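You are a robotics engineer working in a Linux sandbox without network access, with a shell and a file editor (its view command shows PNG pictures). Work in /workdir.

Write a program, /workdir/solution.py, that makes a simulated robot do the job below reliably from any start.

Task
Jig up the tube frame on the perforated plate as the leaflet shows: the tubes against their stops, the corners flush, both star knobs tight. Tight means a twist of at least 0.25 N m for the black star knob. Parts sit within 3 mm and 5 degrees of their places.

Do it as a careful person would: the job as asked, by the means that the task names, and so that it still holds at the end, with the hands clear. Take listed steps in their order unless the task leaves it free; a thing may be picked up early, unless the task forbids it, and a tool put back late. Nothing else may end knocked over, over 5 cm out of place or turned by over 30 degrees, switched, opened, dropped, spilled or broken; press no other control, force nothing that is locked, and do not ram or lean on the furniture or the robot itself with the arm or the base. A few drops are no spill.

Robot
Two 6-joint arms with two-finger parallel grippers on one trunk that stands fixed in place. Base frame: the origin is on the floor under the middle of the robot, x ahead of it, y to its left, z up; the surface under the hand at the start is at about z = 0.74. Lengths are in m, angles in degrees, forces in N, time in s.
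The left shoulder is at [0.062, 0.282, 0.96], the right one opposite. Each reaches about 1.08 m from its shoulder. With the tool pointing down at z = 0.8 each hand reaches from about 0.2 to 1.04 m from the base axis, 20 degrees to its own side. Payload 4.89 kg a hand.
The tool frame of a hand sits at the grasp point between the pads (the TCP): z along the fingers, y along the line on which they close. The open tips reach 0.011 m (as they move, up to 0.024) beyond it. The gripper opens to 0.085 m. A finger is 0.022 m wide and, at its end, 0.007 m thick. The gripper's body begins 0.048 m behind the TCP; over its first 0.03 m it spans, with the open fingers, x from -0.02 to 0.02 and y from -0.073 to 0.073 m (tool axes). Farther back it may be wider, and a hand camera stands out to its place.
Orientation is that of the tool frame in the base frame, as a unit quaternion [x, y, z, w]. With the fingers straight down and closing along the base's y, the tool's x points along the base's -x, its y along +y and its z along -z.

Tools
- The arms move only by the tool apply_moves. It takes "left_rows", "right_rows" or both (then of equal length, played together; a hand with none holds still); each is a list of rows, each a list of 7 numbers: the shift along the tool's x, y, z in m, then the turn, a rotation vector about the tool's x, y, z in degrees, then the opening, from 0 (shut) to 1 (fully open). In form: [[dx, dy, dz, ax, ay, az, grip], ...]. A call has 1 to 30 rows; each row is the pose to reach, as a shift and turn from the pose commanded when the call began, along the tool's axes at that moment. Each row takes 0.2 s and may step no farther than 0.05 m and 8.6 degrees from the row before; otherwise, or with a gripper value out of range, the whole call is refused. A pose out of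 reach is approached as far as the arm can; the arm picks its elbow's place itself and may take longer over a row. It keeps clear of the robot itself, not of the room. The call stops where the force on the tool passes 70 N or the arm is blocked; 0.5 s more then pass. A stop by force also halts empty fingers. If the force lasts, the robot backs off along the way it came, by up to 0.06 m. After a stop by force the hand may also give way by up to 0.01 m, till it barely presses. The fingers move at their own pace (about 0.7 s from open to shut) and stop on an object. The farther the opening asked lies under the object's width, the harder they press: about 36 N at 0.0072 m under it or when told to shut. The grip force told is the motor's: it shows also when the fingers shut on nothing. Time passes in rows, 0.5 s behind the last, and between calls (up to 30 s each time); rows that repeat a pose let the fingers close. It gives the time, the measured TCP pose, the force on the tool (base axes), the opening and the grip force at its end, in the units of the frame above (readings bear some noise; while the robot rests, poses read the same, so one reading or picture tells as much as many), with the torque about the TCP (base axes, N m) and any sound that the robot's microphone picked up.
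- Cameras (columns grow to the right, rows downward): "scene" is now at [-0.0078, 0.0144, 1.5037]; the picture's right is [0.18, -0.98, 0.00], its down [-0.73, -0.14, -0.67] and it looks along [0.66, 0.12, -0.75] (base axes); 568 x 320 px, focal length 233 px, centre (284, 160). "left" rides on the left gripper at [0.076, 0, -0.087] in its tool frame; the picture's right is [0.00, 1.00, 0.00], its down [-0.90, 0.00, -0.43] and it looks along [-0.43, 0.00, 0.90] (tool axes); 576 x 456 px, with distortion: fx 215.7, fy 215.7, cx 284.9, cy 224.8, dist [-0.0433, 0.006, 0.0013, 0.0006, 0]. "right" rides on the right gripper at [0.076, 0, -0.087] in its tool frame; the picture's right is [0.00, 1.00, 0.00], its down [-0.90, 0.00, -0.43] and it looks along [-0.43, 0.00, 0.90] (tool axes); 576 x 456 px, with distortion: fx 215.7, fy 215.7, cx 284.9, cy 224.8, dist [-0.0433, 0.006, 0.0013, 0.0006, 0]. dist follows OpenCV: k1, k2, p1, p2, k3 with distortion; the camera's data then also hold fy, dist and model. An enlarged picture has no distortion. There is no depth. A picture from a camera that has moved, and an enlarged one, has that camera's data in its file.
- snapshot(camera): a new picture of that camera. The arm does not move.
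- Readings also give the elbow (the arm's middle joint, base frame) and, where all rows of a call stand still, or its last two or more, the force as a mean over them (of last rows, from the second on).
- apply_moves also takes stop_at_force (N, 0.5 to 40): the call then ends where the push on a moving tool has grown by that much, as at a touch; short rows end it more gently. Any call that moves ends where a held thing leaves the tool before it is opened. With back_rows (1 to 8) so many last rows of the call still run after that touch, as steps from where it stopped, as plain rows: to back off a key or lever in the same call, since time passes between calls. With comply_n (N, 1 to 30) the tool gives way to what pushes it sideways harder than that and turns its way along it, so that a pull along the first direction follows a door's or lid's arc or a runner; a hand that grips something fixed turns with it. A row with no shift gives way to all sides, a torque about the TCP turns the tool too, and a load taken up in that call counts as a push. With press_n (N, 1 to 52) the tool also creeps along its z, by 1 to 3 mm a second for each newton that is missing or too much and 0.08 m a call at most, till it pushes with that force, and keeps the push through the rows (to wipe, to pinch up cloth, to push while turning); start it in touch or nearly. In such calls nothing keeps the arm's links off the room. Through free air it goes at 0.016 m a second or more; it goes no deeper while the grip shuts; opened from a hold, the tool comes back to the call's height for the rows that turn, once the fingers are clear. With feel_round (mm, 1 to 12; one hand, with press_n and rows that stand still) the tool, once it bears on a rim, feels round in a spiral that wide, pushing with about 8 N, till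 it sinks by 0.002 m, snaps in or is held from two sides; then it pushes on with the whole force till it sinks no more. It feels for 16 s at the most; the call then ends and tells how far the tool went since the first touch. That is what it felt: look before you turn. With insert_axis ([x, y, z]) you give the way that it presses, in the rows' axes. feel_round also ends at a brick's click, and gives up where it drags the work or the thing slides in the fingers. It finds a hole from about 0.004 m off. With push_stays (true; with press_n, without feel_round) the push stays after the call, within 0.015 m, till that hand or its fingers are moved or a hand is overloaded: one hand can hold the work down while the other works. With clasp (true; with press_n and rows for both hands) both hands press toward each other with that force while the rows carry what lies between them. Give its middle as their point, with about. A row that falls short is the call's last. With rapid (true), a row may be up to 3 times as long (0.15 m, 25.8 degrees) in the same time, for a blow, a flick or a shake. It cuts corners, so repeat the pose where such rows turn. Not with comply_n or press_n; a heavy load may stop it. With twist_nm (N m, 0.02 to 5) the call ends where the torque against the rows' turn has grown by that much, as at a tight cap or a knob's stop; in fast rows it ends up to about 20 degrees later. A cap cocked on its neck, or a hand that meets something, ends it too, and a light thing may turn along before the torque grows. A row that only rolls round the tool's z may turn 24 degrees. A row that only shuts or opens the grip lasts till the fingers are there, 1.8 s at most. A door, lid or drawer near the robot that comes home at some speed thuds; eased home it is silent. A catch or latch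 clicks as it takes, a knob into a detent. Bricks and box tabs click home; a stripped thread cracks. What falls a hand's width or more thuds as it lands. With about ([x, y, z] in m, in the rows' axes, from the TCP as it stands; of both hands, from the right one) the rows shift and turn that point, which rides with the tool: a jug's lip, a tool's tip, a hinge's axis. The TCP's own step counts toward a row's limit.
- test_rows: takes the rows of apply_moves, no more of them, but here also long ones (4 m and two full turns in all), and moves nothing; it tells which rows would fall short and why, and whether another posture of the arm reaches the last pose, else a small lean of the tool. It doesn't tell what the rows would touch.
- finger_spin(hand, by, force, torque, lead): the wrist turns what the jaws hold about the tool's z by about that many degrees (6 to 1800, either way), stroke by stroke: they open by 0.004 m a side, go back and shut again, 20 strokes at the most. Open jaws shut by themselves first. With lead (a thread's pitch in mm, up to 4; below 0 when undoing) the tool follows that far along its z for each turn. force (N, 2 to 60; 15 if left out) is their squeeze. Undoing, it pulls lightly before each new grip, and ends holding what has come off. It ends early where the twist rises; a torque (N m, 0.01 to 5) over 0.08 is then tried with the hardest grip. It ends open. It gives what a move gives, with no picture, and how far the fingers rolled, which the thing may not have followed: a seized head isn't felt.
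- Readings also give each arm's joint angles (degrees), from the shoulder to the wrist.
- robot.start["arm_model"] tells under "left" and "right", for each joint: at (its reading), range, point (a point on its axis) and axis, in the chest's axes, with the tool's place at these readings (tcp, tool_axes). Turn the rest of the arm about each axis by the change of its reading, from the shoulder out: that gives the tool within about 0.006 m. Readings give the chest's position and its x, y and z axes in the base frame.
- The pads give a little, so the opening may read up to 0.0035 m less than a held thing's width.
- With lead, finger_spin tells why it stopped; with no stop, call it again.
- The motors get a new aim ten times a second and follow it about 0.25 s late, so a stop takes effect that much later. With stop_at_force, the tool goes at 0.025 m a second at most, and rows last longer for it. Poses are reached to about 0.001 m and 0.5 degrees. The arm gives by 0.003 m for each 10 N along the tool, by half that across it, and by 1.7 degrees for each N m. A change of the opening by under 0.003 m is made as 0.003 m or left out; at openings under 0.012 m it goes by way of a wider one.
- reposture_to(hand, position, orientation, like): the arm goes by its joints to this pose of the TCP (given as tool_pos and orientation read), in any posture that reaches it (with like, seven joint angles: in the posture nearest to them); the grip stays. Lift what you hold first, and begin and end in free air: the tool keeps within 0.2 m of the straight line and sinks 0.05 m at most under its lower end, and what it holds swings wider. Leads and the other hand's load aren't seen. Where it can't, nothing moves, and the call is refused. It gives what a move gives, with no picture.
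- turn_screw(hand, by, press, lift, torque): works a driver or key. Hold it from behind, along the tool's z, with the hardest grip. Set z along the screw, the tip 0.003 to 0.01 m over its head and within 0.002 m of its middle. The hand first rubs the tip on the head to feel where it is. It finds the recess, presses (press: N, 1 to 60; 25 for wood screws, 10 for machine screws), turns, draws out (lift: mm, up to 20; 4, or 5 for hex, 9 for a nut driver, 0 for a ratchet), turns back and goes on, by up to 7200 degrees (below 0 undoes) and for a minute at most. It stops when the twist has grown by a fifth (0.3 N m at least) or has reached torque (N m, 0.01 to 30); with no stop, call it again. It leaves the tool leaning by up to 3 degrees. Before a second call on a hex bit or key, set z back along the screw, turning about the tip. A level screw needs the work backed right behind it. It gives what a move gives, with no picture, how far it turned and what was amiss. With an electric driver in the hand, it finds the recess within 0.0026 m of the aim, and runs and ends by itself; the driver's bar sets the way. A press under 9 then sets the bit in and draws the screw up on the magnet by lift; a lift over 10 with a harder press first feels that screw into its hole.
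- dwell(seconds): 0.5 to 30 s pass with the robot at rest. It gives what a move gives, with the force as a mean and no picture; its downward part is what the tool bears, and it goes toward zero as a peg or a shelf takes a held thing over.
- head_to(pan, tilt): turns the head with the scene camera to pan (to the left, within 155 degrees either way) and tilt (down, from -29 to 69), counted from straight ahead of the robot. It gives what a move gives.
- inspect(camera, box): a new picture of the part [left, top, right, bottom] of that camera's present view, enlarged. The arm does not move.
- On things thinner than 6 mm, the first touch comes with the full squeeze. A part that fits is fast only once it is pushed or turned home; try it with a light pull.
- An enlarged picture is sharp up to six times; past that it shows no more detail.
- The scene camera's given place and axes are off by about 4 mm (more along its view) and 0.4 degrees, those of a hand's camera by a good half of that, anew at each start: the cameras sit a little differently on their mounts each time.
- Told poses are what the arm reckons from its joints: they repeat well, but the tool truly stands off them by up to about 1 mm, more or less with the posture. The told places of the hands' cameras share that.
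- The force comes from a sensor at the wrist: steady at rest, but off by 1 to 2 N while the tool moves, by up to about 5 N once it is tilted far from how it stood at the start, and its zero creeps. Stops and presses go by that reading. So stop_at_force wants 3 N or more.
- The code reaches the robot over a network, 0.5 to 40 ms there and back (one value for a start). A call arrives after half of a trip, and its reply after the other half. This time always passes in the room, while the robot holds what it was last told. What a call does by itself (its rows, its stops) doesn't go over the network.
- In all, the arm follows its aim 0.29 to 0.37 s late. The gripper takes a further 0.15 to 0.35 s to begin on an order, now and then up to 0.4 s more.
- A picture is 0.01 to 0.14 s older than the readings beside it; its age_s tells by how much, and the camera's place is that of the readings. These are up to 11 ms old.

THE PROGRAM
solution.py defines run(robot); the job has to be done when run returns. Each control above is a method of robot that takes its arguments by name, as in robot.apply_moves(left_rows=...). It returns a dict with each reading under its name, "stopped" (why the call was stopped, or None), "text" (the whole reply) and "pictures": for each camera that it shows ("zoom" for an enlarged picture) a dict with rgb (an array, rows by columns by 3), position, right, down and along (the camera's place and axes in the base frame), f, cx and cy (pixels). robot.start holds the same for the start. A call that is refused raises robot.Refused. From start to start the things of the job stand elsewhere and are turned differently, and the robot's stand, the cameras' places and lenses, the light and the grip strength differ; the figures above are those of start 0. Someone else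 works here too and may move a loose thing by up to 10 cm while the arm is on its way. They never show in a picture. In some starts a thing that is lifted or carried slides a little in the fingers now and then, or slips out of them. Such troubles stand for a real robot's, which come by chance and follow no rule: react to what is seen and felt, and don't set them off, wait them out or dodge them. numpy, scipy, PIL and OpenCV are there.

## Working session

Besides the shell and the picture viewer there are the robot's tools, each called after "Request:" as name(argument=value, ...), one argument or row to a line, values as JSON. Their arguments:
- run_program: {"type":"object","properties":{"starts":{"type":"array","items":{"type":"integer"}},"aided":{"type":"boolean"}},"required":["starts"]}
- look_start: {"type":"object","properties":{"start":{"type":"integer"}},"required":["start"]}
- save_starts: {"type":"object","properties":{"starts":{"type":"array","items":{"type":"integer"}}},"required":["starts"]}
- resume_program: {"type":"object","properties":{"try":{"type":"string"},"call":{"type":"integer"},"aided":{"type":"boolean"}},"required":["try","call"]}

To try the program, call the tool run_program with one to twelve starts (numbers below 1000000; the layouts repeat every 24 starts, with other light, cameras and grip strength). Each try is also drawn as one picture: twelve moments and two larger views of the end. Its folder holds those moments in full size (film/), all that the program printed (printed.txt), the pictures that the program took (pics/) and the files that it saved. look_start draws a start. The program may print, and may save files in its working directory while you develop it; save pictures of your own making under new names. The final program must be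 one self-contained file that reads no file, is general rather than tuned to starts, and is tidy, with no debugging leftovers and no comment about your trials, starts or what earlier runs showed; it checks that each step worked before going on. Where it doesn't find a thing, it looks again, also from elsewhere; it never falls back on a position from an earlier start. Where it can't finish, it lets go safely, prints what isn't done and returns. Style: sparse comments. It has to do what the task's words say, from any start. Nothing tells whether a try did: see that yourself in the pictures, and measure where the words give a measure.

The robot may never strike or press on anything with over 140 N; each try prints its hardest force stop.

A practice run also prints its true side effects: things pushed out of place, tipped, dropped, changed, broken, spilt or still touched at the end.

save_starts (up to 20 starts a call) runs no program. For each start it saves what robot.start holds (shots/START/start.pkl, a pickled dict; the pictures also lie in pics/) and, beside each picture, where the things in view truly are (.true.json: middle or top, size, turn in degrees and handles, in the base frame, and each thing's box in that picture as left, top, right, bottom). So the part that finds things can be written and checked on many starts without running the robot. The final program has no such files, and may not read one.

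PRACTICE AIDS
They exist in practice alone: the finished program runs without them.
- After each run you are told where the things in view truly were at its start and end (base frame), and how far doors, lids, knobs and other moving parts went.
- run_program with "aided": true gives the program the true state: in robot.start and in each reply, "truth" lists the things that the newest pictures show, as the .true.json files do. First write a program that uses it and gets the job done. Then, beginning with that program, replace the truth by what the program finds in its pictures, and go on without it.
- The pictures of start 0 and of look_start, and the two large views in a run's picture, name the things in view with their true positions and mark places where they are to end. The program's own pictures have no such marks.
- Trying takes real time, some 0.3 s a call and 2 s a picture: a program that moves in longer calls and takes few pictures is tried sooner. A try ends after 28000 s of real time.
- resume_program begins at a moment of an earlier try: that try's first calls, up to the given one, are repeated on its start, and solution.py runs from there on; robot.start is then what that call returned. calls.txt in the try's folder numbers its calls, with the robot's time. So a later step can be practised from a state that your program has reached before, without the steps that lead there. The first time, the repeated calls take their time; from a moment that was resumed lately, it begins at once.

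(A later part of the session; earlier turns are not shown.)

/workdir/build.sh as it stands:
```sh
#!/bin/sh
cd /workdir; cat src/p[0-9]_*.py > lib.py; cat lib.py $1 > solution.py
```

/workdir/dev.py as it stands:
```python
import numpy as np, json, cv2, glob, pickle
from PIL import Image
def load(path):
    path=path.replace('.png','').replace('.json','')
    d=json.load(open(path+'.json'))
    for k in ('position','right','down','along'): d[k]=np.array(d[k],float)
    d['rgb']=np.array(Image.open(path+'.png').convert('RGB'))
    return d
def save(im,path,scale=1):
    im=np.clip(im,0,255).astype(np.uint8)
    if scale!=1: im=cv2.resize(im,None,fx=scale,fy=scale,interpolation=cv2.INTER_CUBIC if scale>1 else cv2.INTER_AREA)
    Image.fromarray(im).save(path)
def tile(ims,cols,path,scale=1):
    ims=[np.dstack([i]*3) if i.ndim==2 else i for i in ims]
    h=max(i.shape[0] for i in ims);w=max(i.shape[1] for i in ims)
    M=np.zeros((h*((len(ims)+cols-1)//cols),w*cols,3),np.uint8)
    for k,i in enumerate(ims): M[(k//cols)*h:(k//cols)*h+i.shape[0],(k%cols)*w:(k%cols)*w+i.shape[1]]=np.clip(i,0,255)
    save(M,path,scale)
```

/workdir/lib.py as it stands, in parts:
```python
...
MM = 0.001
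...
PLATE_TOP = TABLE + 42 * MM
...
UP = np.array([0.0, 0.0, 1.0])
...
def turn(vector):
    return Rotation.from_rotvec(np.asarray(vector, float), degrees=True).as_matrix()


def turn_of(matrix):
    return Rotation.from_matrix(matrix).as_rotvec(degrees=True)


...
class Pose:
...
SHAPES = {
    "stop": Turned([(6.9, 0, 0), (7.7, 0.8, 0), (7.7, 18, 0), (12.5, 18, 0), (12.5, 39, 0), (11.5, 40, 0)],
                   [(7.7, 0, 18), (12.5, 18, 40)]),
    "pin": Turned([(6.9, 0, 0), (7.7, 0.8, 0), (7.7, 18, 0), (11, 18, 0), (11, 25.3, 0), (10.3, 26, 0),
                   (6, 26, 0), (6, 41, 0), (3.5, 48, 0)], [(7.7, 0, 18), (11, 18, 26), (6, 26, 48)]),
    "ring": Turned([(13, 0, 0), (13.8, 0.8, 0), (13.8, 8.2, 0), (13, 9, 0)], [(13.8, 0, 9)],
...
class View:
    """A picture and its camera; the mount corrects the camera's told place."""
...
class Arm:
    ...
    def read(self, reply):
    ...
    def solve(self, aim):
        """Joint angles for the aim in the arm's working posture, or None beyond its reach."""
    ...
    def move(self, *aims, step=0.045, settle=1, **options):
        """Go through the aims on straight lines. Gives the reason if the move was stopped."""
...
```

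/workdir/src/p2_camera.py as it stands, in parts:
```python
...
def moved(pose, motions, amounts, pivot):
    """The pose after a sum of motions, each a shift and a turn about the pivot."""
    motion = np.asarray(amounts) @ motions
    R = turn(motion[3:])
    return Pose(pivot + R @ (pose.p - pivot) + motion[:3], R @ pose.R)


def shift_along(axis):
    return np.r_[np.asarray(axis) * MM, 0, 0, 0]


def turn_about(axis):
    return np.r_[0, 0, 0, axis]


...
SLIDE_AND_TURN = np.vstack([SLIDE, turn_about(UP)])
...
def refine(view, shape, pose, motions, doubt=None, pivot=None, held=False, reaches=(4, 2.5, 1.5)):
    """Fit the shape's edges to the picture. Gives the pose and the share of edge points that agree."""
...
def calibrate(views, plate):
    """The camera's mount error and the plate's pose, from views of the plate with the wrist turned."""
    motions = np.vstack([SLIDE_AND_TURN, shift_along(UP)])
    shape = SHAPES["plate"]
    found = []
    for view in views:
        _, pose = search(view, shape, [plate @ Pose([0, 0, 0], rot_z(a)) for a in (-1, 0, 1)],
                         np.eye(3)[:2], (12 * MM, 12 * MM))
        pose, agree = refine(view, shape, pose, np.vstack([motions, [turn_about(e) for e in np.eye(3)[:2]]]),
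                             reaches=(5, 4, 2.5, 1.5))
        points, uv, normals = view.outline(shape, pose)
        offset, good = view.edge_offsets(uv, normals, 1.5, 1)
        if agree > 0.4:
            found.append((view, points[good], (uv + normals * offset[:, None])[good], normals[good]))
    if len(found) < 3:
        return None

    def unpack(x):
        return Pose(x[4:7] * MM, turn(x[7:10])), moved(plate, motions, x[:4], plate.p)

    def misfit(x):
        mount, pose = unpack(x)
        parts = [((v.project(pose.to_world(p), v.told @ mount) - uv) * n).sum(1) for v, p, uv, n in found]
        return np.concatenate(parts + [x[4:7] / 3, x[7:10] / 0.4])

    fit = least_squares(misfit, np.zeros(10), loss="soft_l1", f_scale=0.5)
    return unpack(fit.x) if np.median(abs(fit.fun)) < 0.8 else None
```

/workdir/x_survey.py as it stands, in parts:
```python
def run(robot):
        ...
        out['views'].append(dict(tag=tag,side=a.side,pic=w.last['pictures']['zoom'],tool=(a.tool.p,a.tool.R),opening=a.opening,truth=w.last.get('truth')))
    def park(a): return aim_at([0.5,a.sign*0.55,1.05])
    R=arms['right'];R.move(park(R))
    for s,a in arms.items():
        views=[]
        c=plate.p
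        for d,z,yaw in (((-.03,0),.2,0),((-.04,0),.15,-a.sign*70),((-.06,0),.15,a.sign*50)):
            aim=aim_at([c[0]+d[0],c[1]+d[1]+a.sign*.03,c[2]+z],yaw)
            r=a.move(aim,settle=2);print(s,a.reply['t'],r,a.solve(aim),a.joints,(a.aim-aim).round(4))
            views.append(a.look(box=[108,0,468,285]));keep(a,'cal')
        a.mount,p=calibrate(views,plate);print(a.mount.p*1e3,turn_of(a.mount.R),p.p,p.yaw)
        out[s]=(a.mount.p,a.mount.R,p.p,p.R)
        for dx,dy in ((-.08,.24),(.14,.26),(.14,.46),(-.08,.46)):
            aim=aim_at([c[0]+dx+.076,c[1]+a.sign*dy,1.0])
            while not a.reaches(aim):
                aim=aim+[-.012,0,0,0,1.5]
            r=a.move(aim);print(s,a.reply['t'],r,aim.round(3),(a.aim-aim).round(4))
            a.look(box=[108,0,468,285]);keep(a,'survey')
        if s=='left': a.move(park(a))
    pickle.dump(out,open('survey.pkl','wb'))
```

View /workdir/v/a.png

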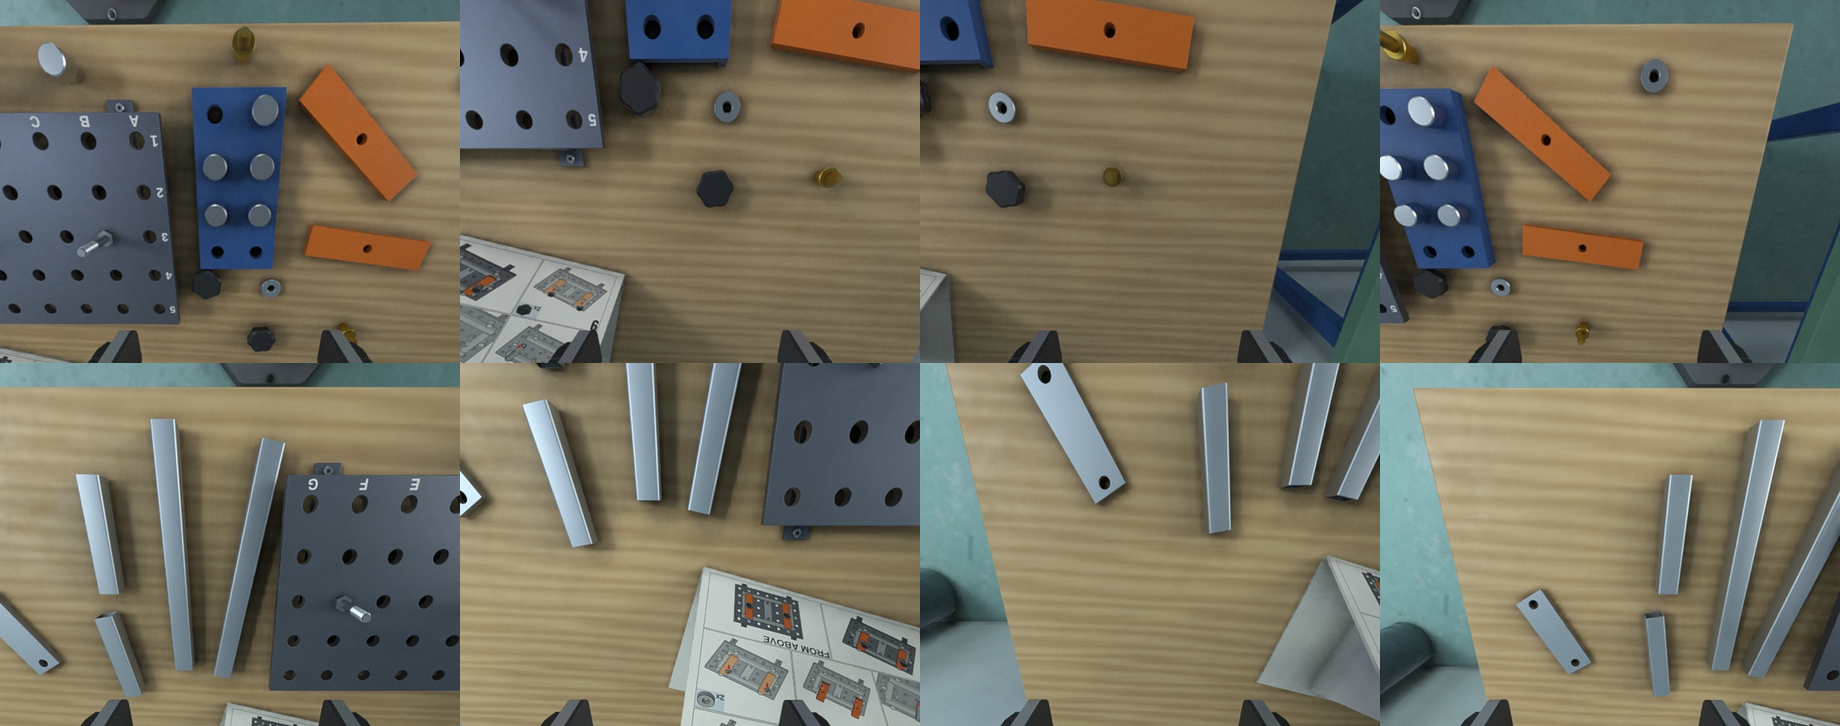

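```bash
cd /workdir && python - <<'E'
p='src/p2_camera.py';s=open(p).read()
s=s.replace('''    motions = np.vstack([SLIDE_AND_TURN, shift_along(UP)])
    shape = SHAPES["plate"]''','''    free = np.array([f(axis) for f in (shift_along, turn_about) for axis in np.eye(3)])
    shape = SHAPES["plate"]''')
s=s.replace('''        pose, agree = refine(view, shape, pose, np.vstack([motions, [turn_about(e) for e in np.eye(3)[:2]]]),
                             reaches=(5, 4, 2.5, 1.5))''','''        pose, agree = refine(view, shape, pose, free, reaches=(5, 4, 2.5, 1.5))''')
s=s.replace('''        return Pose(x[4:7] * MM, turn(x[7:10])), moved(plate, motions, x[:4], plate.p)''','''        return Pose(x[3:6] * MM, turn(x[6:])), moved(plate, SLIDE_AND_TURN, x[:3], plate.p)''')
s=s.replace('''[x[4:7] / 3, x[7:10] / 0.4])''','''[x[3:6] / 3, x[6:] / 0.4])''')
s=s.replace('np.zeros(10), loss','np.zeros(9), loss')
open(p,'w').write(s)
s=open('x_survey.py').read()
s=s.replace(";print(s,a.reply['t'],r,a.solve(aim),a.joints,(a.aim-aim).round(4))","\n            if r: print(s,r,aim)")
s=s.replace(";print(s,a.reply['t'],r,aim.round(3),(a.aim-aim).round(4))","\n            if r: print(s,r,aim)")
s=s.replace("print(a.mount.p*1e3,turn_of(a.mount.R),p.p,p.yaw)","print((a.mount.p*1e3).round(1),turn_of(a.mount.R).round(2),p.p.round(4),round(p.yaw,2))")
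s=s.replace('''            r=a.move(aim,settle=2)''','''            while not a.reaches(aim): aim=aim+[-.012,0,0,0,1.5]
            r=a.move(aim,settle=2)''')
open('x_survey.py','w').write(s)
E
sh build.sh x_survey.py
```

```text
(no output)
```

Request:
run_program(
  starts=[1,2,3,4,5,6,7,8,9,10,11],
  aided=true,
)

```text
start 1: the program ran to its end; ended at 44 s after 30 calls; force stops 0; side effects: none; picture: runs/016_start1/film.png
truly, at the start (base frame, m): silver stop middle [0.67, 0.23, 0.766], turned -90.0 degrees; silver stop middle [0.67, 0.18, 0.766], turned -90.0 degrees; silver stop middle [0.72, 0.23, 0.766], turned -90.0 degrees; silver stop middle [0.72, 0.18, 0.766], turned -90.0 degrees; silver stop middle [0.77, 0.23, 0.766], turned -90.0 degrees; silver stop middle [0.8, 0.137, 0.76], turned 101.0 degrees; brass locating pin middle [1.008, 0.143, 0.764], turned -10.0 degrees; brass locating pin middle [0.937, -0.052, 0.764], turned 89.0 degrees; long square tube middle [0.763, -0.272, 0.752], turned 4.0 degrees; short square tube middle [0.702, -0.403, 0.752], turned -5.0 degrees; orange clamp bar middle [0.806, 0.296, 0.746], turned 92.0 degrees; thrust ring middle [0.623, 0.147, 0.744], turned -52.0 degrees; long square tube middle [0.767, -0.334, 0.752], turned 1.0 degrees; short square tube middle [0.94, -0.491, 0.752], turned -174.0 degrees; orange clamp bar middle [0.781, 0.438, 0.746], turned 134.0 degrees; thrust ring middle [0.974, 0.399, 0.744], turned -82.0 degrees
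truly, at the end (base frame, m): silver stop middle [0.67, 0.23, 0.766], turned -90.0 degrees; silver stop middle [0.67, 0.18, 0.766], turned -90.0 degrees; silver stop middle [0.72, 0.23, 0.766], turned -90.0 degrees; silver stop middle [0.72, 0.18, 0.766], turned -90.0 degrees; silver stop middle [0.77, 0.23, 0.766], turned -90.0 degrees; silver stop middle [0.8, 0.137, 0.76], turned 101.0 degrees; brass locating pin middle [1.008, 0.143, 0.764], turned -10.0 degrees; brass locating pin middle [0.937, -0.052, 0.764], turned 89.0 degrees; long square tube middle [0.763, -0.272, 0.752], turned 4.0 degrees; short square tube middle [0.702, -0.403, 0.752], turned -5.0 degrees; orange clamp bar middle [0.806, 0.296, 0.746], turned 92.0 degrees; thrust ring middle [0.623, 0.147, 0.744], turned -52.0 degrees; long square tube middle [0.767, -0.334, 0.752], turned 1.0 degrees; short square tube middle [0.94, -0.491, 0.752], turned -174.0 degrees; orange clamp bar middle [0.781, 0.438, 0.746], turned 134.0 degrees; drilled cross plate middle [0.726, -0.6, 0.745], turned 135.0 degrees
[-1.7  0.8 -0.8] [-0.18  0.4  -0.01] [ 0.7949 -0.05    0.782 ] 0.27
[-0.6 -0.9  4.7] [-0.1   0.26 -0.26] [ 0.7944 -0.0513  0.782 ] 0.29

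start 2: the program ran to its end; ended at 44 s after 30 calls; force stops 0; side effects: none; picture: runs/016_start2/film.png
truly, at the start (base frame, m): silver stop middle [0.57, 0.28, 0.766], turned -90.0 degrees; silver stop middle [0.529, 0.202, 0.76], turned 138.0 degrees; silver stop middle [0.62, 0.28, 0.766], turned -90.0 degrees; silver stop middle [0.62, 0.23, 0.766], turned -90.0 degrees; silver stop middle [0.67, 0.28, 0.766], turned -90.0 degrees; silver stop middle [0.67, 0.23, 0.766], turned -90.0 degrees; brass locating pin middle [0.851, -0.034, 0.764], turned -113.0 degrees; brass locating pin middle [0.754, 0.517, 0.764], turned 73.0 degrees; long square tube middle [0.688, -0.203, 0.752], turned 8.0 degrees; short square tube middle [0.616, -0.36, 0.752], turned -138.0 degrees; orange clamp bar middle [0.595, 0.337, 0.746], turned 99.0 degrees; thrust ring middle [0.573, 0.487, 0.744], turned -124.0 degrees; long square tube middle [0.708, -0.277, 0.752], turned 1.0 degrees; short square tube middle [0.896, -0.351, 0.752], turned -26.0 degrees; orange clamp bar middle [0.621, 0.409, 0.746], turned -89.0 degrees; thrust ring middle [0.746, 0.405, 0.744], turned -148.0 degrees
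truly, at the end (base frame, m): silver stop middle [0.57, 0.28, 0.766], turned -90.0 degrees; silver stop middle [0.529, 0.202, 0.76], turned 138.0 degrees; silver stop middle [0.62, 0.28, 0.766], turned -90.0 degrees; silver stop middle [0.62, 0.23, 0.766], turned -90.0 degrees; silver stop middle [0.67, 0.28, 0.766], turned -90.0 degrees; silver stop middle [0.67, 0.23, 0.766], turned -90.0 degrees; brass locating pin middle [0.851, -0.034, 0.764], turned -113.0 degrees; brass locating pin middle [0.754, 0.517, 0.764], turned 73.0 degrees; long square tube middle [0.688, -0.203, 0.752], turned 8.0 degrees; short square tube middle [0.616, -0.36, 0.752], turned -138.0 degrees; orange clamp bar middle [0.595, 0.337, 0.746], turned 99.0 degrees; thrust ring middle [0.573, 0.487, 0.744], turned -124.0 degrees; long square tube middle [0.708, -0.277, 0.752], turned 1.0 degrees; short square tube middle [0.896, -0.351, 0.752], turned -26.0 degrees; orange clamp bar middle [0.621, 0.409, 0.746], turned -89.0 degrees; thrust ring middle [0.746, 0.405, 0.744], turned -148.0 degrees
[-3.7  0.7  1.5] [-0.31  0.39 -0.28] [ 0.6947 -0.      0.782 ] 0.63
[-0.9  0.3  0.1] [-0.23  0.03  0.  ] [ 6.942e-01 -3.000e-04  7.820e-01] 0.0

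start 3: the program ran to its end; ended at 43 s after 30 calls; force stops 0; side effects: none; picture: runs/016_start3/film.png
truly, at the start (base frame, m): silver stop middle [0.741, 0.328, 0.76], turned -97.0 degrees; silver stop middle [0.62, 0.18, 0.766], turned -90.0 degrees; silver stop middle [0.67, 0.23, 0.766], turned -90.0 degrees; silver stop middle [0.67, 0.18, 0.766], turned -90.0 degrees; silver stop middle [0.812, 0.252, 0.76], turned -128.0 degrees; silver stop middle [0.72, 0.18, 0.766], turned -90.0 degrees; brass locating pin middle [0.578, 0.105, 0.764], turned -47.0 degrees; brass locating pin middle [0.605, -0.098, 0.764], turned 16.0 degrees; long square tube middle [0.711, -0.256, 0.752], turned 10.0 degrees; short square tube middle [0.692, -0.457, 0.752], turned -23.0 degrees; orange clamp bar middle [0.841, 0.513, 0.746], turned -99.0 degrees; thrust ring middle [0.897, 0.215, 0.744], turned -72.0 degrees; long square tube middle [0.695, -0.365, 0.752], turned 12.0 degrees; short square tube middle [0.876, -0.449, 0.752], turned 3.0 degrees; orange clamp bar middle [0.713, 0.416, 0.746], turned 105.0 degrees; thrust ring middle [0.629, 0.299, 0.744], turned 142.0 degrees
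truly, at the end (base frame, m): silver stop middle [0.741, 0.328, 0.76], turned -97.0 degrees; silver stop middle [0.62, 0.18, 0.766], turned -90.0 degrees; silver stop middle [0.67, 0.23, 0.766], turned -90.0 degrees; silver stop middle [0.67, 0.18, 0.766], turned -90.0 degrees; silver stop middle [0.812, 0.252, 0.76], turned -128.0 degrees; silver stop middle [0.72, 0.18, 0.766], turned -90.0 degrees; brass locating pin middle [0.578, 0.105, 0.764], turned -47.0 degrees; brass locating pin middle [0.605, -0.098, 0.764], turned 16.0 degrees; long square tube middle [0.711, -0.256, 0.752], turned 10.0 degrees; short square tube middle [0.692, -0.457, 0.752], turned -23.0 degrees; orange clamp bar middle [0.841, 0.513, 0.746], turned -99.0 degrees; thrust ring middle [0.897, 0.215, 0.744], turned -72.0 degrees; long square tube middle [0.695, -0.365, 0.752], turned 12.0 degrees; short square tube middle [0.876, -0.449, 0.752], turned 3.0 degrees; orange clamp bar middle [0.713, 0.416, 0.746], turned 105.0 degrees; thrust ring middle [0.629, 0.299, 0.744], turned 142.0 degrees
[0.1 0.9 1.4] [-0.08 -0.06  0.13] [ 0.7447 -0.0503  0.782 ] -0.17
[ 0.7 -1.1 -2.8] [-0.2   0.19  0.31] [ 0.7448 -0.0501  0.782 ] 0.22

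start 4: the program ran to its end; ended at 43 s after 30 calls; force stops 0; side effects: none; picture: runs/016_start4/film.png
truly, at the start (base frame, m): silver stop middle [0.417, 0.303, 0.76], turned 64.0 degrees; silver stop middle [0.397, 0.211, 0.752], turned 92.0 degrees; silver stop middle [0.52, 0.28, 0.766], turned -90.0 degrees; silver stop middle [0.52, 0.23, 0.766], turned -90.0 degrees; silver stop middle [0.57, 0.28, 0.766], turned -90.0 degrees; silver stop middle [0.57, 0.23, 0.766], turned -90.0 degrees; brass locating pin middle [0.521, 0.51, 0.764], turned 19.0 degrees; brass locating pin middle [0.788, 0.27, 0.764], turned -163.0 degrees; long square tube middle [0.554, -0.203, 0.752], turned -11.0 degrees; short square tube middle [0.481, -0.369, 0.752], turned 134.0 degrees; orange clamp bar middle [0.531, 0.359, 0.746], turned -90.0 degrees; thrust ring middle [0.589, 0.527, 0.744], turned 41.0 degrees; long square tube middle [0.576, -0.279, 0.752], turned 2.0 degrees; short square tube middle [0.849, -0.351, 0.752], turned 141.0 degrees; orange clamp bar middle [0.494, 0.421, 0.746], turned -92.0 degrees; thrust ring middle [0.776, 0.378, 0.744], turned 162.0 degrees
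truly, at the end (base frame, m): silver stop middle [0.417, 0.303, 0.76], turned 64.0 degrees; silver stop middle [0.397, 0.211, 0.752], turned 92.0 degrees; silver stop middle [0.52, 0.28, 0.766], turned -90.0 degrees; silver stop middle [0.52, 0.23, 0.766], turned -90.0 degrees; silver stop middle [0.57, 0.28, 0.766], turned -90.0 degrees; silver stop middle [0.57, 0.23, 0.766], turned -90.0 degrees; brass locating pin middle [0.521, 0.51, 0.764], turned 19.0 degrees; brass locating pin middle [0.788, 0.27, 0.764], turned -163.0 degrees; long square tube middle [0.554, -0.203, 0.752], turned -11.0 degrees; short square tube middle [0.481, -0.369, 0.752], turned 134.0 degrees; orange clamp bar middle [0.531, 0.359, 0.746], turned -90.0 degrees; thrust ring middle [0.589, 0.527, 0.744], turned 41.0 degrees; long square tube middle [0.576, -0.279, 0.752], turned 2.0 degrees; short square tube middle [0.849, -0.351, 0.752], turned 141.0 degrees; orange clamp bar middle [0.494, 0.421, 0.746], turned -92.0 degrees; thrust ring middle [0.776, 0.378, 0.744], turned 162.0 degrees
[ 0.9  2.2 -1.3] [-0.19 -0.17  0.36] [ 5.943e-01 -7.000e-04  7.820e-01] -0.5
[-1.5 -0.4 -5.4] [-0.16  0.29  0.07] [ 0.5953 -0.0009  0.782 ] -0.22

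start 5: the program ran to its end; ended at 45 s after 30 calls; force stops 0; side effects: none; picture: runs/016_start5/film.png
truly, at the start (base frame, m): silver stop middle [0.623, 0.468, 0.76], turned -70.0 degrees; silver stop middle [0.67, 0.33, 0.766], turned -90.0 degrees; silver stop middle [0.72, 0.38, 0.766], turned -90.0 degrees; silver stop middle [0.72, 0.33, 0.766], turned -90.0 degrees; silver stop middle [0.892, 0.392, 0.76], turned 4.0 degrees; silver stop middle [0.77, 0.33, 0.766], turned -90.0 degrees; brass locating pin middle [0.653, 0.597, 0.764], turned -133.0 degrees; brass locating pin middle [1.02, 0.389, 0.764], turned 163.0 degrees; long square tube middle [0.752, -0.102, 0.752], turned -1.0 degrees; short square tube middle [0.688, -0.284, 0.752], turned 135.0 degrees; orange clamp bar middle [0.924, 0.576, 0.746], turned -14.0 degrees; thrust ring middle [0.835, 0.587, 0.744], turned 107.0 degrees; long square tube middle [0.881, -0.162, 0.752], turned 0.0 degrees; short square tube middle [0.883, -0.243, 0.752], turned -34.0 degrees; orange clamp bar middle [0.735, 0.51, 0.746], turned -87.0 degrees; thrust ring middle [0.735, 0.603, 0.744], turned -46.0 degrees
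truly, at the end (base frame, m): silver stop middle [0.623, 0.468, 0.76], turned -70.0 degrees; silver stop middle [0.67, 0.33, 0.766], turned -90.0 degrees; silver stop middle [0.72, 0.38, 0.766], turned -90.0 degrees; silver stop middle [0.72, 0.33, 0.766], turned -90.0 degrees; silver stop middle [0.892, 0.392, 0.76], turned 4.0 degrees; silver stop middle [0.77, 0.33, 0.766], turned -90.0 degrees; brass locating pin middle [0.653, 0.597, 0.764], turned -133.0 degrees; brass locating pin middle [1.02, 0.389, 0.764], turned 163.0 degrees; long square tube middle [0.752, -0.102, 0.752], turned -1.0 degrees; short square tube middle [0.688, -0.284, 0.752], turned 135.0 degrees; orange clamp bar middle [0.924, 0.576, 0.746], turned -14.0 degrees; thrust ring middle [0.835, 0.587, 0.744], turned 107.0 degrees; long square tube middle [0.881, -0.162, 0.752], turned 0.0 degrees; short square tube middle [0.883, -0.243, 0.752], turned -34.0 degrees; orange clamp bar middle [0.735, 0.51, 0.746], turned -87.0 degrees; thrust ring middle [0.735, 0.603, 0.744], turned -46.0 degrees
[-1.1  0.7 -3.5] [-0.29  0.12 -0.07] [0.7954 0.1003 0.782 ] 0.56
[-2.3 -1.2 -1.1] [-0.14  0.09 -0.35] [0.7954 0.0999 0.782 ] 0.5

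start 6: the program ran to its end; ended at 44 s after 30 calls; force stops 0; side effects: none; picture: runs/016_start6/film.png
truly, at the start (base frame, m): silver stop middle [0.58, 0.398, 0.76], turned -130.0 degrees; silver stop middle [0.62, 0.33, 0.766], turned -90.0 degrees; silver stop middle [0.67, 0.38, 0.766], turned -90.0 degrees; silver stop middle [0.662, 0.289, 0.76], turned -39.0 degrees; silver stop middle [0.775, 0.424, 0.76], turned 53.0 degrees; silver stop middle [0.72, 0.33, 0.766], turned -90.0 degrees; brass locating pin middle [0.592, 0.017, 0.764], turned -44.0 degrees; brass locating pin middle [0.795, 0.295, 0.764], turned 54.0 degrees; long square tube middle [0.769, -0.102, 0.752], turned 8.0 degrees; short square tube middle [0.644, -0.25, 0.752], turned 1.0 degrees; orange clamp bar middle [0.657, 0.473, 0.746], turned 88.0 degrees; thrust ring middle [0.773, 0.539, 0.744], turned -31.0 degrees; long square tube middle [0.789, -0.187, 0.752], turned -7.0 degrees; short square tube middle [0.875, -0.266, 0.752], turned 12.0 degrees; orange clamp bar middle [0.66, 0.613, 0.746], turned -163.0 degrees; thrust ring middle [0.874, 0.538, 0.744], turned 92.0 degrees
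truly, at the end (base frame, m): silver stop middle [0.58, 0.398, 0.76], turned -130.0 degrees; silver stop middle [0.62, 0.33, 0.766], turned -90.0 degrees; silver stop middle [0.67, 0.38, 0.766], turned -90.0 degrees; silver stop middle [0.662, 0.289, 0.76], turned -39.0 degrees; silver stop middle [0.775, 0.424, 0.76], turned 53.0 degrees; silver stop middle [0.72, 0.33, 0.766], turned -90.0 degrees; brass locating pin middle [0.592, 0.017, 0.764], turned -44.0 degrees; brass locating pin middle [0.795, 0.295, 0.764], turned 54.0 degrees; long square tube middle [0.769, -0.102, 0.752], turned 8.0 degrees; short square tube middle [0.644, -0.25, 0.752], turned 1.0 degrees; orange clamp bar middle [0.657, 0.473, 0.746], turned 88.0 degrees; thrust ring middle [0.773, 0.539, 0.744], turned -31.0 degrees; long square tube middle [0.789, -0.187, 0.752], turned -7.0 degrees; short square tube middle [0.875, -0.266, 0.752], turned 12.0 degrees; orange clamp bar middle [0.66, 0.613, 0.746], turned -163.0 degrees; thrust ring middle [0.874, 0.538, 0.744], turned 92.0 degrees
[-0.6  2.5  0.8] [ 0.31  0.17 -0.38] [0.7454 0.1001 0.782 ] 0.33
[ 1.2  0.4 -1.5] [-0.28 -0.19  0.46] [0.7455 0.0997 0.782 ] -0.56

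start 7: the program ran to its end; ended at 45 s after 30 calls; force stops 0; side effects: none; picture: runs/016_start7/film.png
truly, at the start (base frame, m): silver stop middle [0.473, 0.228, 0.76], turned -94.0 degrees; silver stop middle [0.475, 0.049, 0.76], turned 8.0 degrees; silver stop middle [0.57, 0.28, 0.766], turned -90.0 degrees; silver stop middle [0.57, 0.23, 0.766], turned -90.0 degrees; silver stop middle [0.62, 0.28, 0.766], turned -90.0 degrees; silver stop middle [0.62, 0.23, 0.766], turned -90.0 degrees; brass locating pin middle [0.5, 0.174, 0.764], turned 160.0 degrees; brass locating pin middle [0.488, -0.082, 0.764], turned 83.0 degrees; long square tube middle [0.677, -0.205, 0.752], turned 10.0 degrees; short square tube middle [0.524, -0.443, 0.752], turned 57.0 degrees; orange clamp bar middle [0.557, 0.387, 0.746], turned -91.0 degrees; thrust ring middle [0.848, 0.498, 0.744], turned -107.0 degrees; long square tube middle [0.623, -0.29, 0.752], turned -8.0 degrees; short square tube middle [0.902, -0.294, 0.752], turned -115.0 degrees; orange clamp bar middle [0.576, 0.527, 0.746], turned 17.0 degrees; thrust ring middle [0.868, 0.31, 0.744], turned 17.0 degrees
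truly, at the end (base frame, m): silver stop middle [0.473, 0.228, 0.76], turned -94.0 degrees; silver stop middle [0.475, 0.049, 0.76], turned 8.0 degrees; silver stop middle [0.57, 0.28, 0.766], turned -90.0 degrees; silver stop middle [0.57, 0.23, 0.766], turned -90.0 degrees; silver stop middle [0.62, 0.28, 0.766], turned -90.0 degrees; silver stop middle [0.62, 0.23, 0.766], turned -90.0 degrees; brass locating pin middle [0.5, 0.174, 0.764], turned 160.0 degrees; brass locating pin middle [0.488, -0.082, 0.764], turned 83.0 degrees; long square tube middle [0.677, -0.205, 0.752], turned 10.0 degrees; short square tube middle [0.524, -0.443, 0.752], turned 57.0 degrees; orange clamp bar middle [0.557, 0.387, 0.746], turned -91.0 degrees; thrust ring middle [0.848, 0.498, 0.744], turned -107.0 degrees; long square tube middle [0.623, -0.29, 0.752], turned -8.0 degrees; short square tube middle [0.902, -0.294, 0.752], turned -115.0 degrees; orange clamp bar middle [0.576, 0.527, 0.746], turned 17.0 degrees; thrust ring middle [0.868, 0.31, 0.744], turned 17.0 degrees
[ 1.  -1.8 -3.2] [-0.16  0.12 -0.36] [0.6454 0.0009 0.782 ] 0.29
[ 5.2 -0.  -0.5] [-0.24 -0.08 -0.24] [6.447e-01 1.000e-04 7.820e-01] -0.1

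start 8: the program ran to its end; ended at 45 s after 30 calls; force stops 0; side effects: none; picture: runs/016_start8/film.png
truly, at the start (base frame, m): silver stop middle [0.67, 0.28, 0.766], turned -90.0 degrees; silver stop middle [0.619, 0.098, 0.752], turned -63.0 degrees; silver stop middle [0.72, 0.28, 0.766], turned -90.0 degrees; silver stop middle [0.72, 0.23, 0.766], turned -90.0 degrees; silver stop middle [0.77, 0.28, 0.766], turned -90.0 degrees; silver stop middle [0.77, 0.23, 0.766], turned -90.0 degrees; brass locating pin middle [0.927, 0.41, 0.764], turned 131.0 degrees; brass locating pin middle [0.854, 0.225, 0.764], turned -162.0 degrees; long square tube middle [0.763, -0.207, 0.752], turned 12.0 degrees; short square tube middle [0.717, -0.384, 0.752], turned -14.0 degrees; orange clamp bar middle [0.792, 0.366, 0.746], turned -90.0 degrees; thrust ring middle [0.674, 0.516, 0.744], turned -17.0 degrees; long square tube middle [0.884, -0.298, 0.752], turned -1.0 degrees; short square tube middle [0.95, -0.363, 0.752], turned 18.0 degrees; orange clamp bar middle [0.748, 0.432, 0.746], turned -91.0 degrees; thrust ring middle [0.978, 0.511, 0.744], turned -57.0 degrees
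truly, at the end (base frame, m): silver stop middle [0.67, 0.28, 0.766], turned -90.0 degrees; silver stop middle [0.619, 0.098, 0.752], turned -63.0 degrees; silver stop middle [0.72, 0.28, 0.766], turned -90.0 degrees; silver stop middle [0.72, 0.23, 0.766], turned -90.0 degrees; silver stop middle [0.77, 0.28, 0.766], turned -90.0 degrees; silver stop middle [0.77, 0.23, 0.766], turned -90.0 degrees; brass locating pin middle [0.854, 0.225, 0.764], turned -162.0 degrees; long square tube middle [0.763, -0.207, 0.752], turned 12.0 degrees; short square tube middle [0.717, -0.384, 0.752], turned -14.0 degrees; orange clamp bar middle [0.792, 0.366, 0.746], turned -90.0 degrees; thrust ring middle [0.674, 0.516, 0.744], turned -17.0 degrees; long square tube middle [0.884, -0.298, 0.752], turned -1.0 degrees; short square tube middle [0.95, -0.363, 0.752], turned 18.0 degrees; orange clamp bar middle [0.748, 0.432, 0.746], turned -91.0 degrees; drilled cross plate middle [0.817, -0.541, 0.745], turned 12.0 degrees; black star knob middle [0.981, 0.286, 0.753], turned 110.0 degrees
[-1.6  1.5 -1.2] [-0.01 -0.08 -0.07] [0.7964 0.0008 0.782 ] 0.13
[ 0.8  1.7 -0.2] [-0.   -0.07  0.13] [ 7.956e-01 -3.000e-04  7.820e-01] -0.28

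start 9: the program ran to its end; ended at 44 s after 30 calls; force stops 0; side effects: none; picture: runs/016_start9/film.png
truly, at the start (base frame, m): silver stop middle [0.513, 0.296, 0.76], turned 105.0 degrees; silver stop middle [0.57, 0.28, 0.766], turned -90.0 degrees; silver stop middle [0.62, 0.33, 0.766], turned -90.0 degrees; silver stop middle [0.624, 0.238, 0.76], turned -155.0 degrees; silver stop middle [0.67, 0.33, 0.766], turned -90.0 degrees; silver stop middle [0.67, 0.28, 0.766], turned -90.0 degrees; brass locating pin middle [0.733, 0.432, 0.764], turned -127.0 degrees; brass locating pin middle [0.609, 0.535, 0.764], turned -168.0 degrees; long square tube middle [0.701, -0.151, 0.752], turned 8.0 degrees; short square tube middle [0.68, -0.328, 0.752], turned 3.0 degrees; orange clamp bar middle [0.874, 0.566, 0.746], turned 146.0 degrees; thrust ring middle [0.834, 0.451, 0.744], turned -88.0 degrees; long square tube middle [0.762, -0.23, 0.752], turned 1.0 degrees; short square tube middle [0.854, -0.314, 0.752], turned -47.0 degrees; orange clamp bar middle [0.606, 0.432, 0.746], turned 78.0 degrees; thrust ring middle [0.672, 0.569, 0.744], turned 81.0 degrees
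truly, at the end (base frame, m): silver stop middle [0.513, 0.296, 0.76], turned 105.0 degrees; silver stop middle [0.57, 0.28, 0.766], turned -90.0 degrees; silver stop middle [0.62, 0.33, 0.766], turned -90.0 degrees; silver stop middle [0.624, 0.238, 0.76], turned -155.0 degrees; silver stop middle [0.67, 0.33, 0.766], turned -90.0 degrees; silver stop middle [0.67, 0.28, 0.766], turned -90.0 degrees; brass locating pin middle [0.733, 0.432, 0.764], turned -127.0 degrees; brass locating pin middle [0.609, 0.535, 0.764], turned -168.0 degrees; long square tube middle [0.701, -0.151, 0.752], turned 8.0 degrees; short square tube middle [0.68, -0.328, 0.752], turned 3.0 degrees; orange clamp bar middle [0.874, 0.566, 0.746], turned 146.0 degrees; long square tube middle [0.762, -0.23, 0.752], turned 1.0 degrees; short square tube middle [0.854, -0.314, 0.752], turned -47.0 degrees; orange clamp bar middle [0.606, 0.432, 0.746], turned 78.0 degrees; thrust ring middle [0.672, 0.569, 0.744], turned 81.0 degrees; drilled cross plate middle [0.732, -0.426, 0.745], turned -177.0 degrees
[ 0.1  0.5 -2.5] [-0.27  0.09 -0.43] [0.6954 0.0506 0.782 ] 0.29
[ 1.2  2.1 -3. ] [ 0.08  0.19 -0.46] [0.695  0.0508 0.782 ] 0.71

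start 10: the program ran to its end; ended at 44 s after 30 calls; force stops 0; side effects: none; picture: runs/016_start10/film.png
truly, at the start (base frame, m): silver stop middle [0.509, 0.287, 0.752], turned -87.0 degrees; silver stop middle [0.57, 0.23, 0.766], turned -90.0 degrees; silver stop middle [0.62, 0.28, 0.766], turned -90.0 degrees; silver stop middle [0.62, 0.23, 0.766], turned -90.0 degrees; silver stop middle [0.67, 0.28, 0.766], turned -90.0 degrees; silver stop middle [0.704, 0.194, 0.76], turned 165.0 degrees; brass locating pin middle [0.538, 0.428, 0.764], turned -178.0 degrees; brass locating pin middle [0.529, -0.042, 0.764], turned -127.0 degrees; long square tube middle [0.703, -0.217, 0.752], turned -2.0 degrees; short square tube middle [0.655, -0.369, 0.752], turned -8.0 degrees; orange clamp bar middle [0.63, 0.355, 0.746], turned -91.0 degrees; thrust ring middle [0.656, 0.428, 0.744], turned -154.0 degrees; long square tube middle [0.713, -0.295, 0.752], turned -2.0 degrees; short square tube middle [0.927, -0.389, 0.752], turned 173.0 degrees; orange clamp bar middle [0.769, 0.537, 0.746], turned -140.0 degrees; thrust ring middle [0.782, 0.336, 0.744], turned -84.0 degrees
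truly, at the end (base frame, m): silver stop middle [0.509, 0.287, 0.752], turned -87.0 degrees; silver stop middle [0.57, 0.23, 0.766], turned -90.0 degrees; silver stop middle [0.62, 0.28, 0.766], turned -90.0 degrees; silver stop middle [0.62, 0.23, 0.766], turned -90.0 degrees; silver stop middle [0.67, 0.28, 0.766], turned -90.0 degrees; silver stop middle [0.704, 0.194, 0.76], turned 165.0 degrees; brass locating pin middle [0.538, 0.428, 0.764], turned -178.0 degrees; brass locating pin middle [0.529, -0.042, 0.764], turned -127.0 degrees; long square tube middle [0.703, -0.217, 0.752], turned -2.0 degrees; short square tube middle [0.655, -0.369, 0.752], turned -8.0 degrees; orange clamp bar middle [0.63, 0.355, 0.746], turned -91.0 degrees; thrust ring middle [0.656, 0.428, 0.744], turned -154.0 degrees; long square tube middle [0.713, -0.295, 0.752], turned -2.0 degrees; short square tube middle [0.927, -0.389, 0.752], turned 173.0 degrees; orange clamp bar middle [0.769, 0.537, 0.746], turned -140.0 degrees; drilled cross plate middle [0.67, -0.454, 0.745], turned -110.0 degrees
[ 1.5  0.8 -0.7] [-0.11 -0.06  0.25] [ 0.6946 -0.0009  0.782 ] -0.32
[-1.1  1.1 -0.2] [-0.39  0.07 -0.1 ] [ 6.948e-01 -3.000e-04  7.820e-01] 0.23

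start 11: the program ran to its end; ended at 44 s after 30 calls; force stops 0; side effects: none; picture: runs/016_start11/film.png
truly, at the start (base frame, m): silver stop middle [0.57, 0.28, 0.766], turned -90.0 degrees; silver stop middle [0.527, 0.241, 0.76], turned -145.0 degrees; silver stop middle [0.62, 0.28, 0.766], turned -90.0 degrees; silver stop middle [0.62, 0.23, 0.766], turned -90.0 degrees; silver stop middle [0.67, 0.28, 0.766], turned -90.0 degrees; silver stop middle [0.67, 0.23, 0.766], turned -90.0 degrees; brass locating pin middle [0.548, 0.075, 0.764], turned -37.0 degrees; brass locating pin middle [0.521, 0.409, 0.764], turned 73.0 degrees; long square tube middle [0.72, -0.202, 0.752], turned 8.0 degrees; short square tube middle [0.593, -0.364, 0.752], turned 3.0 degrees; orange clamp bar middle [0.641, 0.355, 0.746], turned -93.0 degrees; thrust ring middle [0.989, 0.241, 0.744], turned 180.0 degrees; long square tube middle [0.653, -0.293, 0.752], turned -3.0 degrees; short square tube middle [0.833, -0.411, 0.752], turned 118.0 degrees; orange clamp bar middle [0.641, 0.444, 0.746], turned -90.0 degrees; thrust ring middle [0.576, 0.547, 0.744], turned 125.0 degrees
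truly, at the end (base frame, m): silver stop middle [0.57, 0.28, 0.766], turned -90.0 degrees; silver stop middle [0.527, 0.241, 0.76], turned -145.0 degrees; silver stop middle [0.62, 0.28, 0.766], turned -90.0 degrees; silver stop middle [0.62, 0.23, 0.766], turned -90.0 degrees; silver stop middle [0.67, 0.28, 0.766], turned -90.0 degrees; silver stop middle [0.67, 0.23, 0.766], turned -90.0 degrees; brass locating pin middle [0.548, 0.075, 0.764], turned -37.0 degrees; brass locating pin middle [0.521, 0.409, 0.764], turned 73.0 degrees; long square tube middle [0.72, -0.202, 0.752], turned 8.0 degrees; short square tube middle [0.593, -0.364, 0.752], turned 3.0 degrees; orange clamp bar middle [0.641, 0.355, 0.746], turned -93.0 degrees; thrust ring middle [0.989, 0.241, 0.744], turned 180.0 degrees; long square tube middle [0.653, -0.293, 0.752], turned -3.0 degrees; short square tube middle [0.833, -0.411, 0.752], turned 118.0 degrees; orange clamp bar middle [0.641, 0.444, 0.746], turned -90.0 degrees; thrust ring middle [0.576, 0.547, 0.744], turned 125.0 degrees
[-1.3 -1.1  1.1] [ 0.13  0.11 -0.24] [6.949e-01 3.000e-04 7.820e-01] 0.11
[-1.9  2.1 -1.8] [-0.15  0.12 -0.24] [6.948e-01 4.000e-04 7.820e-01] 0.27
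```

```bash
ls /workdir/runs
```

```text
002_start1
003_start0
004_start0
005_start0
006_start0
007_start0
008_start0
009_start0
010_start0
011_start0
012_start0
013_start0
014_start0
015_start0
016_start1
016_start10
016_start11
016_start2
016_start3
016_start4
016_start5
016_start6
016_start7
016_start8
016_start9
```

```bash
cd /workdir && ln -sfn 015_start0 runs/016_start0 && cat > ds.py <<'E'
import pickle,glob,json
from lib import *
from dev import *
def survey(s):
    d=pickle.load(open(f'runs/016_start{s}/survey.pkl','rb'))
    out=[]
    for v in d['views']:
        m=d[v['side']]
        mount=Pose(m[0],m[1])
        if s==0 and v['side']=='right': mount=Pose(m[0]+np.array([0,.0022,.0046]),m[1])
        w=View(v['pic'],mount,Pose(*v['tool']),v['opening']);w.tag=v['tag'];w.side=v['side'];w.truth=v['truth']
        out.append(w)
    m=d['left']
    return out,Pose([m[2][0],m[2][1],PLATE_TOP],m[3])
def truth(s):
    T={}
    vs,_=survey(s)
    for v in vs:
        for t in v.truth or []:
            T[(t['name'],tuple(np.round(t['centre'],3)))]=t
    return list(T.values())
E
python - <<'E'
from ds import *
ims=[]
for s in (1,4,5,8):
    vs,p=survey(s)
    ims+=[v.rgb for v in vs if v.side=='left' and v.tag=='survey']
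tile(ims,4,'v/a.png',0.8)
for s in range(12):
    from collections import Counter
    print(s,dict(Counter(t['name'] for t in truth(s))))
print(truth(4)[:3])
E
```

```text
0 {'silver stop': 6, 'brass locating pin': 2, 'long square tube': 2, 'short square tube': 2, 'orange clamp bar': 2, 'thrust ring': 2, 'drilled cross plate': 1}
1 {'silver stop': 6, 'brass locating pin': 2, 'long square tube': 2, 'short square tube': 2, 'orange clamp bar': 2, 'thrust ring': 2}
2 {'silver stop': 6, 'brass locating pin': 2, 'long square tube': 2, 'short square tube': 2, 'orange clamp bar': 2, 'thrust ring': 2}
3 {'silver stop': 6, 'brass locating pin': 2, 'long square tube': 2, 'short square tube': 2, 'orange clamp bar': 2, 'thrust ring': 2}
4 {'silver stop': 6, 'brass locating pin': 2, 'long square tube': 2, 'short square tube': 2, 'orange clamp bar': 2, 'thrust ring': 2}
5 {'silver stop': 6, 'brass locating pin': 2, 'long square tube': 2, 'short square tube': 2, 'orange clamp bar': 2, 'thrust ring': 2}
6 {'silver stop': 6, 'brass locating pin': 2, 'long square tube': 2, 'short square tube': 2, 'orange clamp bar': 2, 'thrust ring': 2}
7 {'silver stop': 6, 'brass locating pin': 2, 'long square tube': 2, 'short square tube': 2, 'orange clamp bar': 2, 'thrust ring': 2}
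8 {'silver stop': 6, 'brass locating pin': 2, 'long square tube': 2, 'short square tube': 2, 'orange clamp bar': 2, 'thrust ring': 2}
9 {'silver stop': 6, 'brass locating pin': 2, 'long square tube': 2, 'short square tube': 2, 'orange clamp bar': 2, 'thrust ring': 2}
10 {'silver stop': 6, 'brass locating pin': 2, 'long square tube': 2, 'short square tube': 2, 'orange clamp bar': 2, 'thrust ring': 2}
11 {'silver stop': 6, 'brass locating pin': 2, 'long square tube': 2, 'short square tube': 2, 'orange clamp bar': 2, 'thrust ring': 2}
[{'name': 'silver stop', 'centre': [0.417, 0.303, 0.76], 'size': [0.025, 0.025, 0.04], 'yaw': 64.0, 'tilt': 0, 'foot_top_z': [0.74, 0.78]}, {'name': 'silver stop', 'centre': [0.397, 0.211, 0.752], 'size': [0.025, 0.025, 0.04], 'yaw': 92.0, 'tilt': 90, 'foot_top_z': [0.735, 0.77]}, {'name': 'silver stop', 'centre': [0.52, 0.28, 0.766], 'size': [0.025, 0.025, 0.04], 'yaw': -90.0, 'tilt': 0, 'foot_top_z': [0.746, 0.786]}]
```

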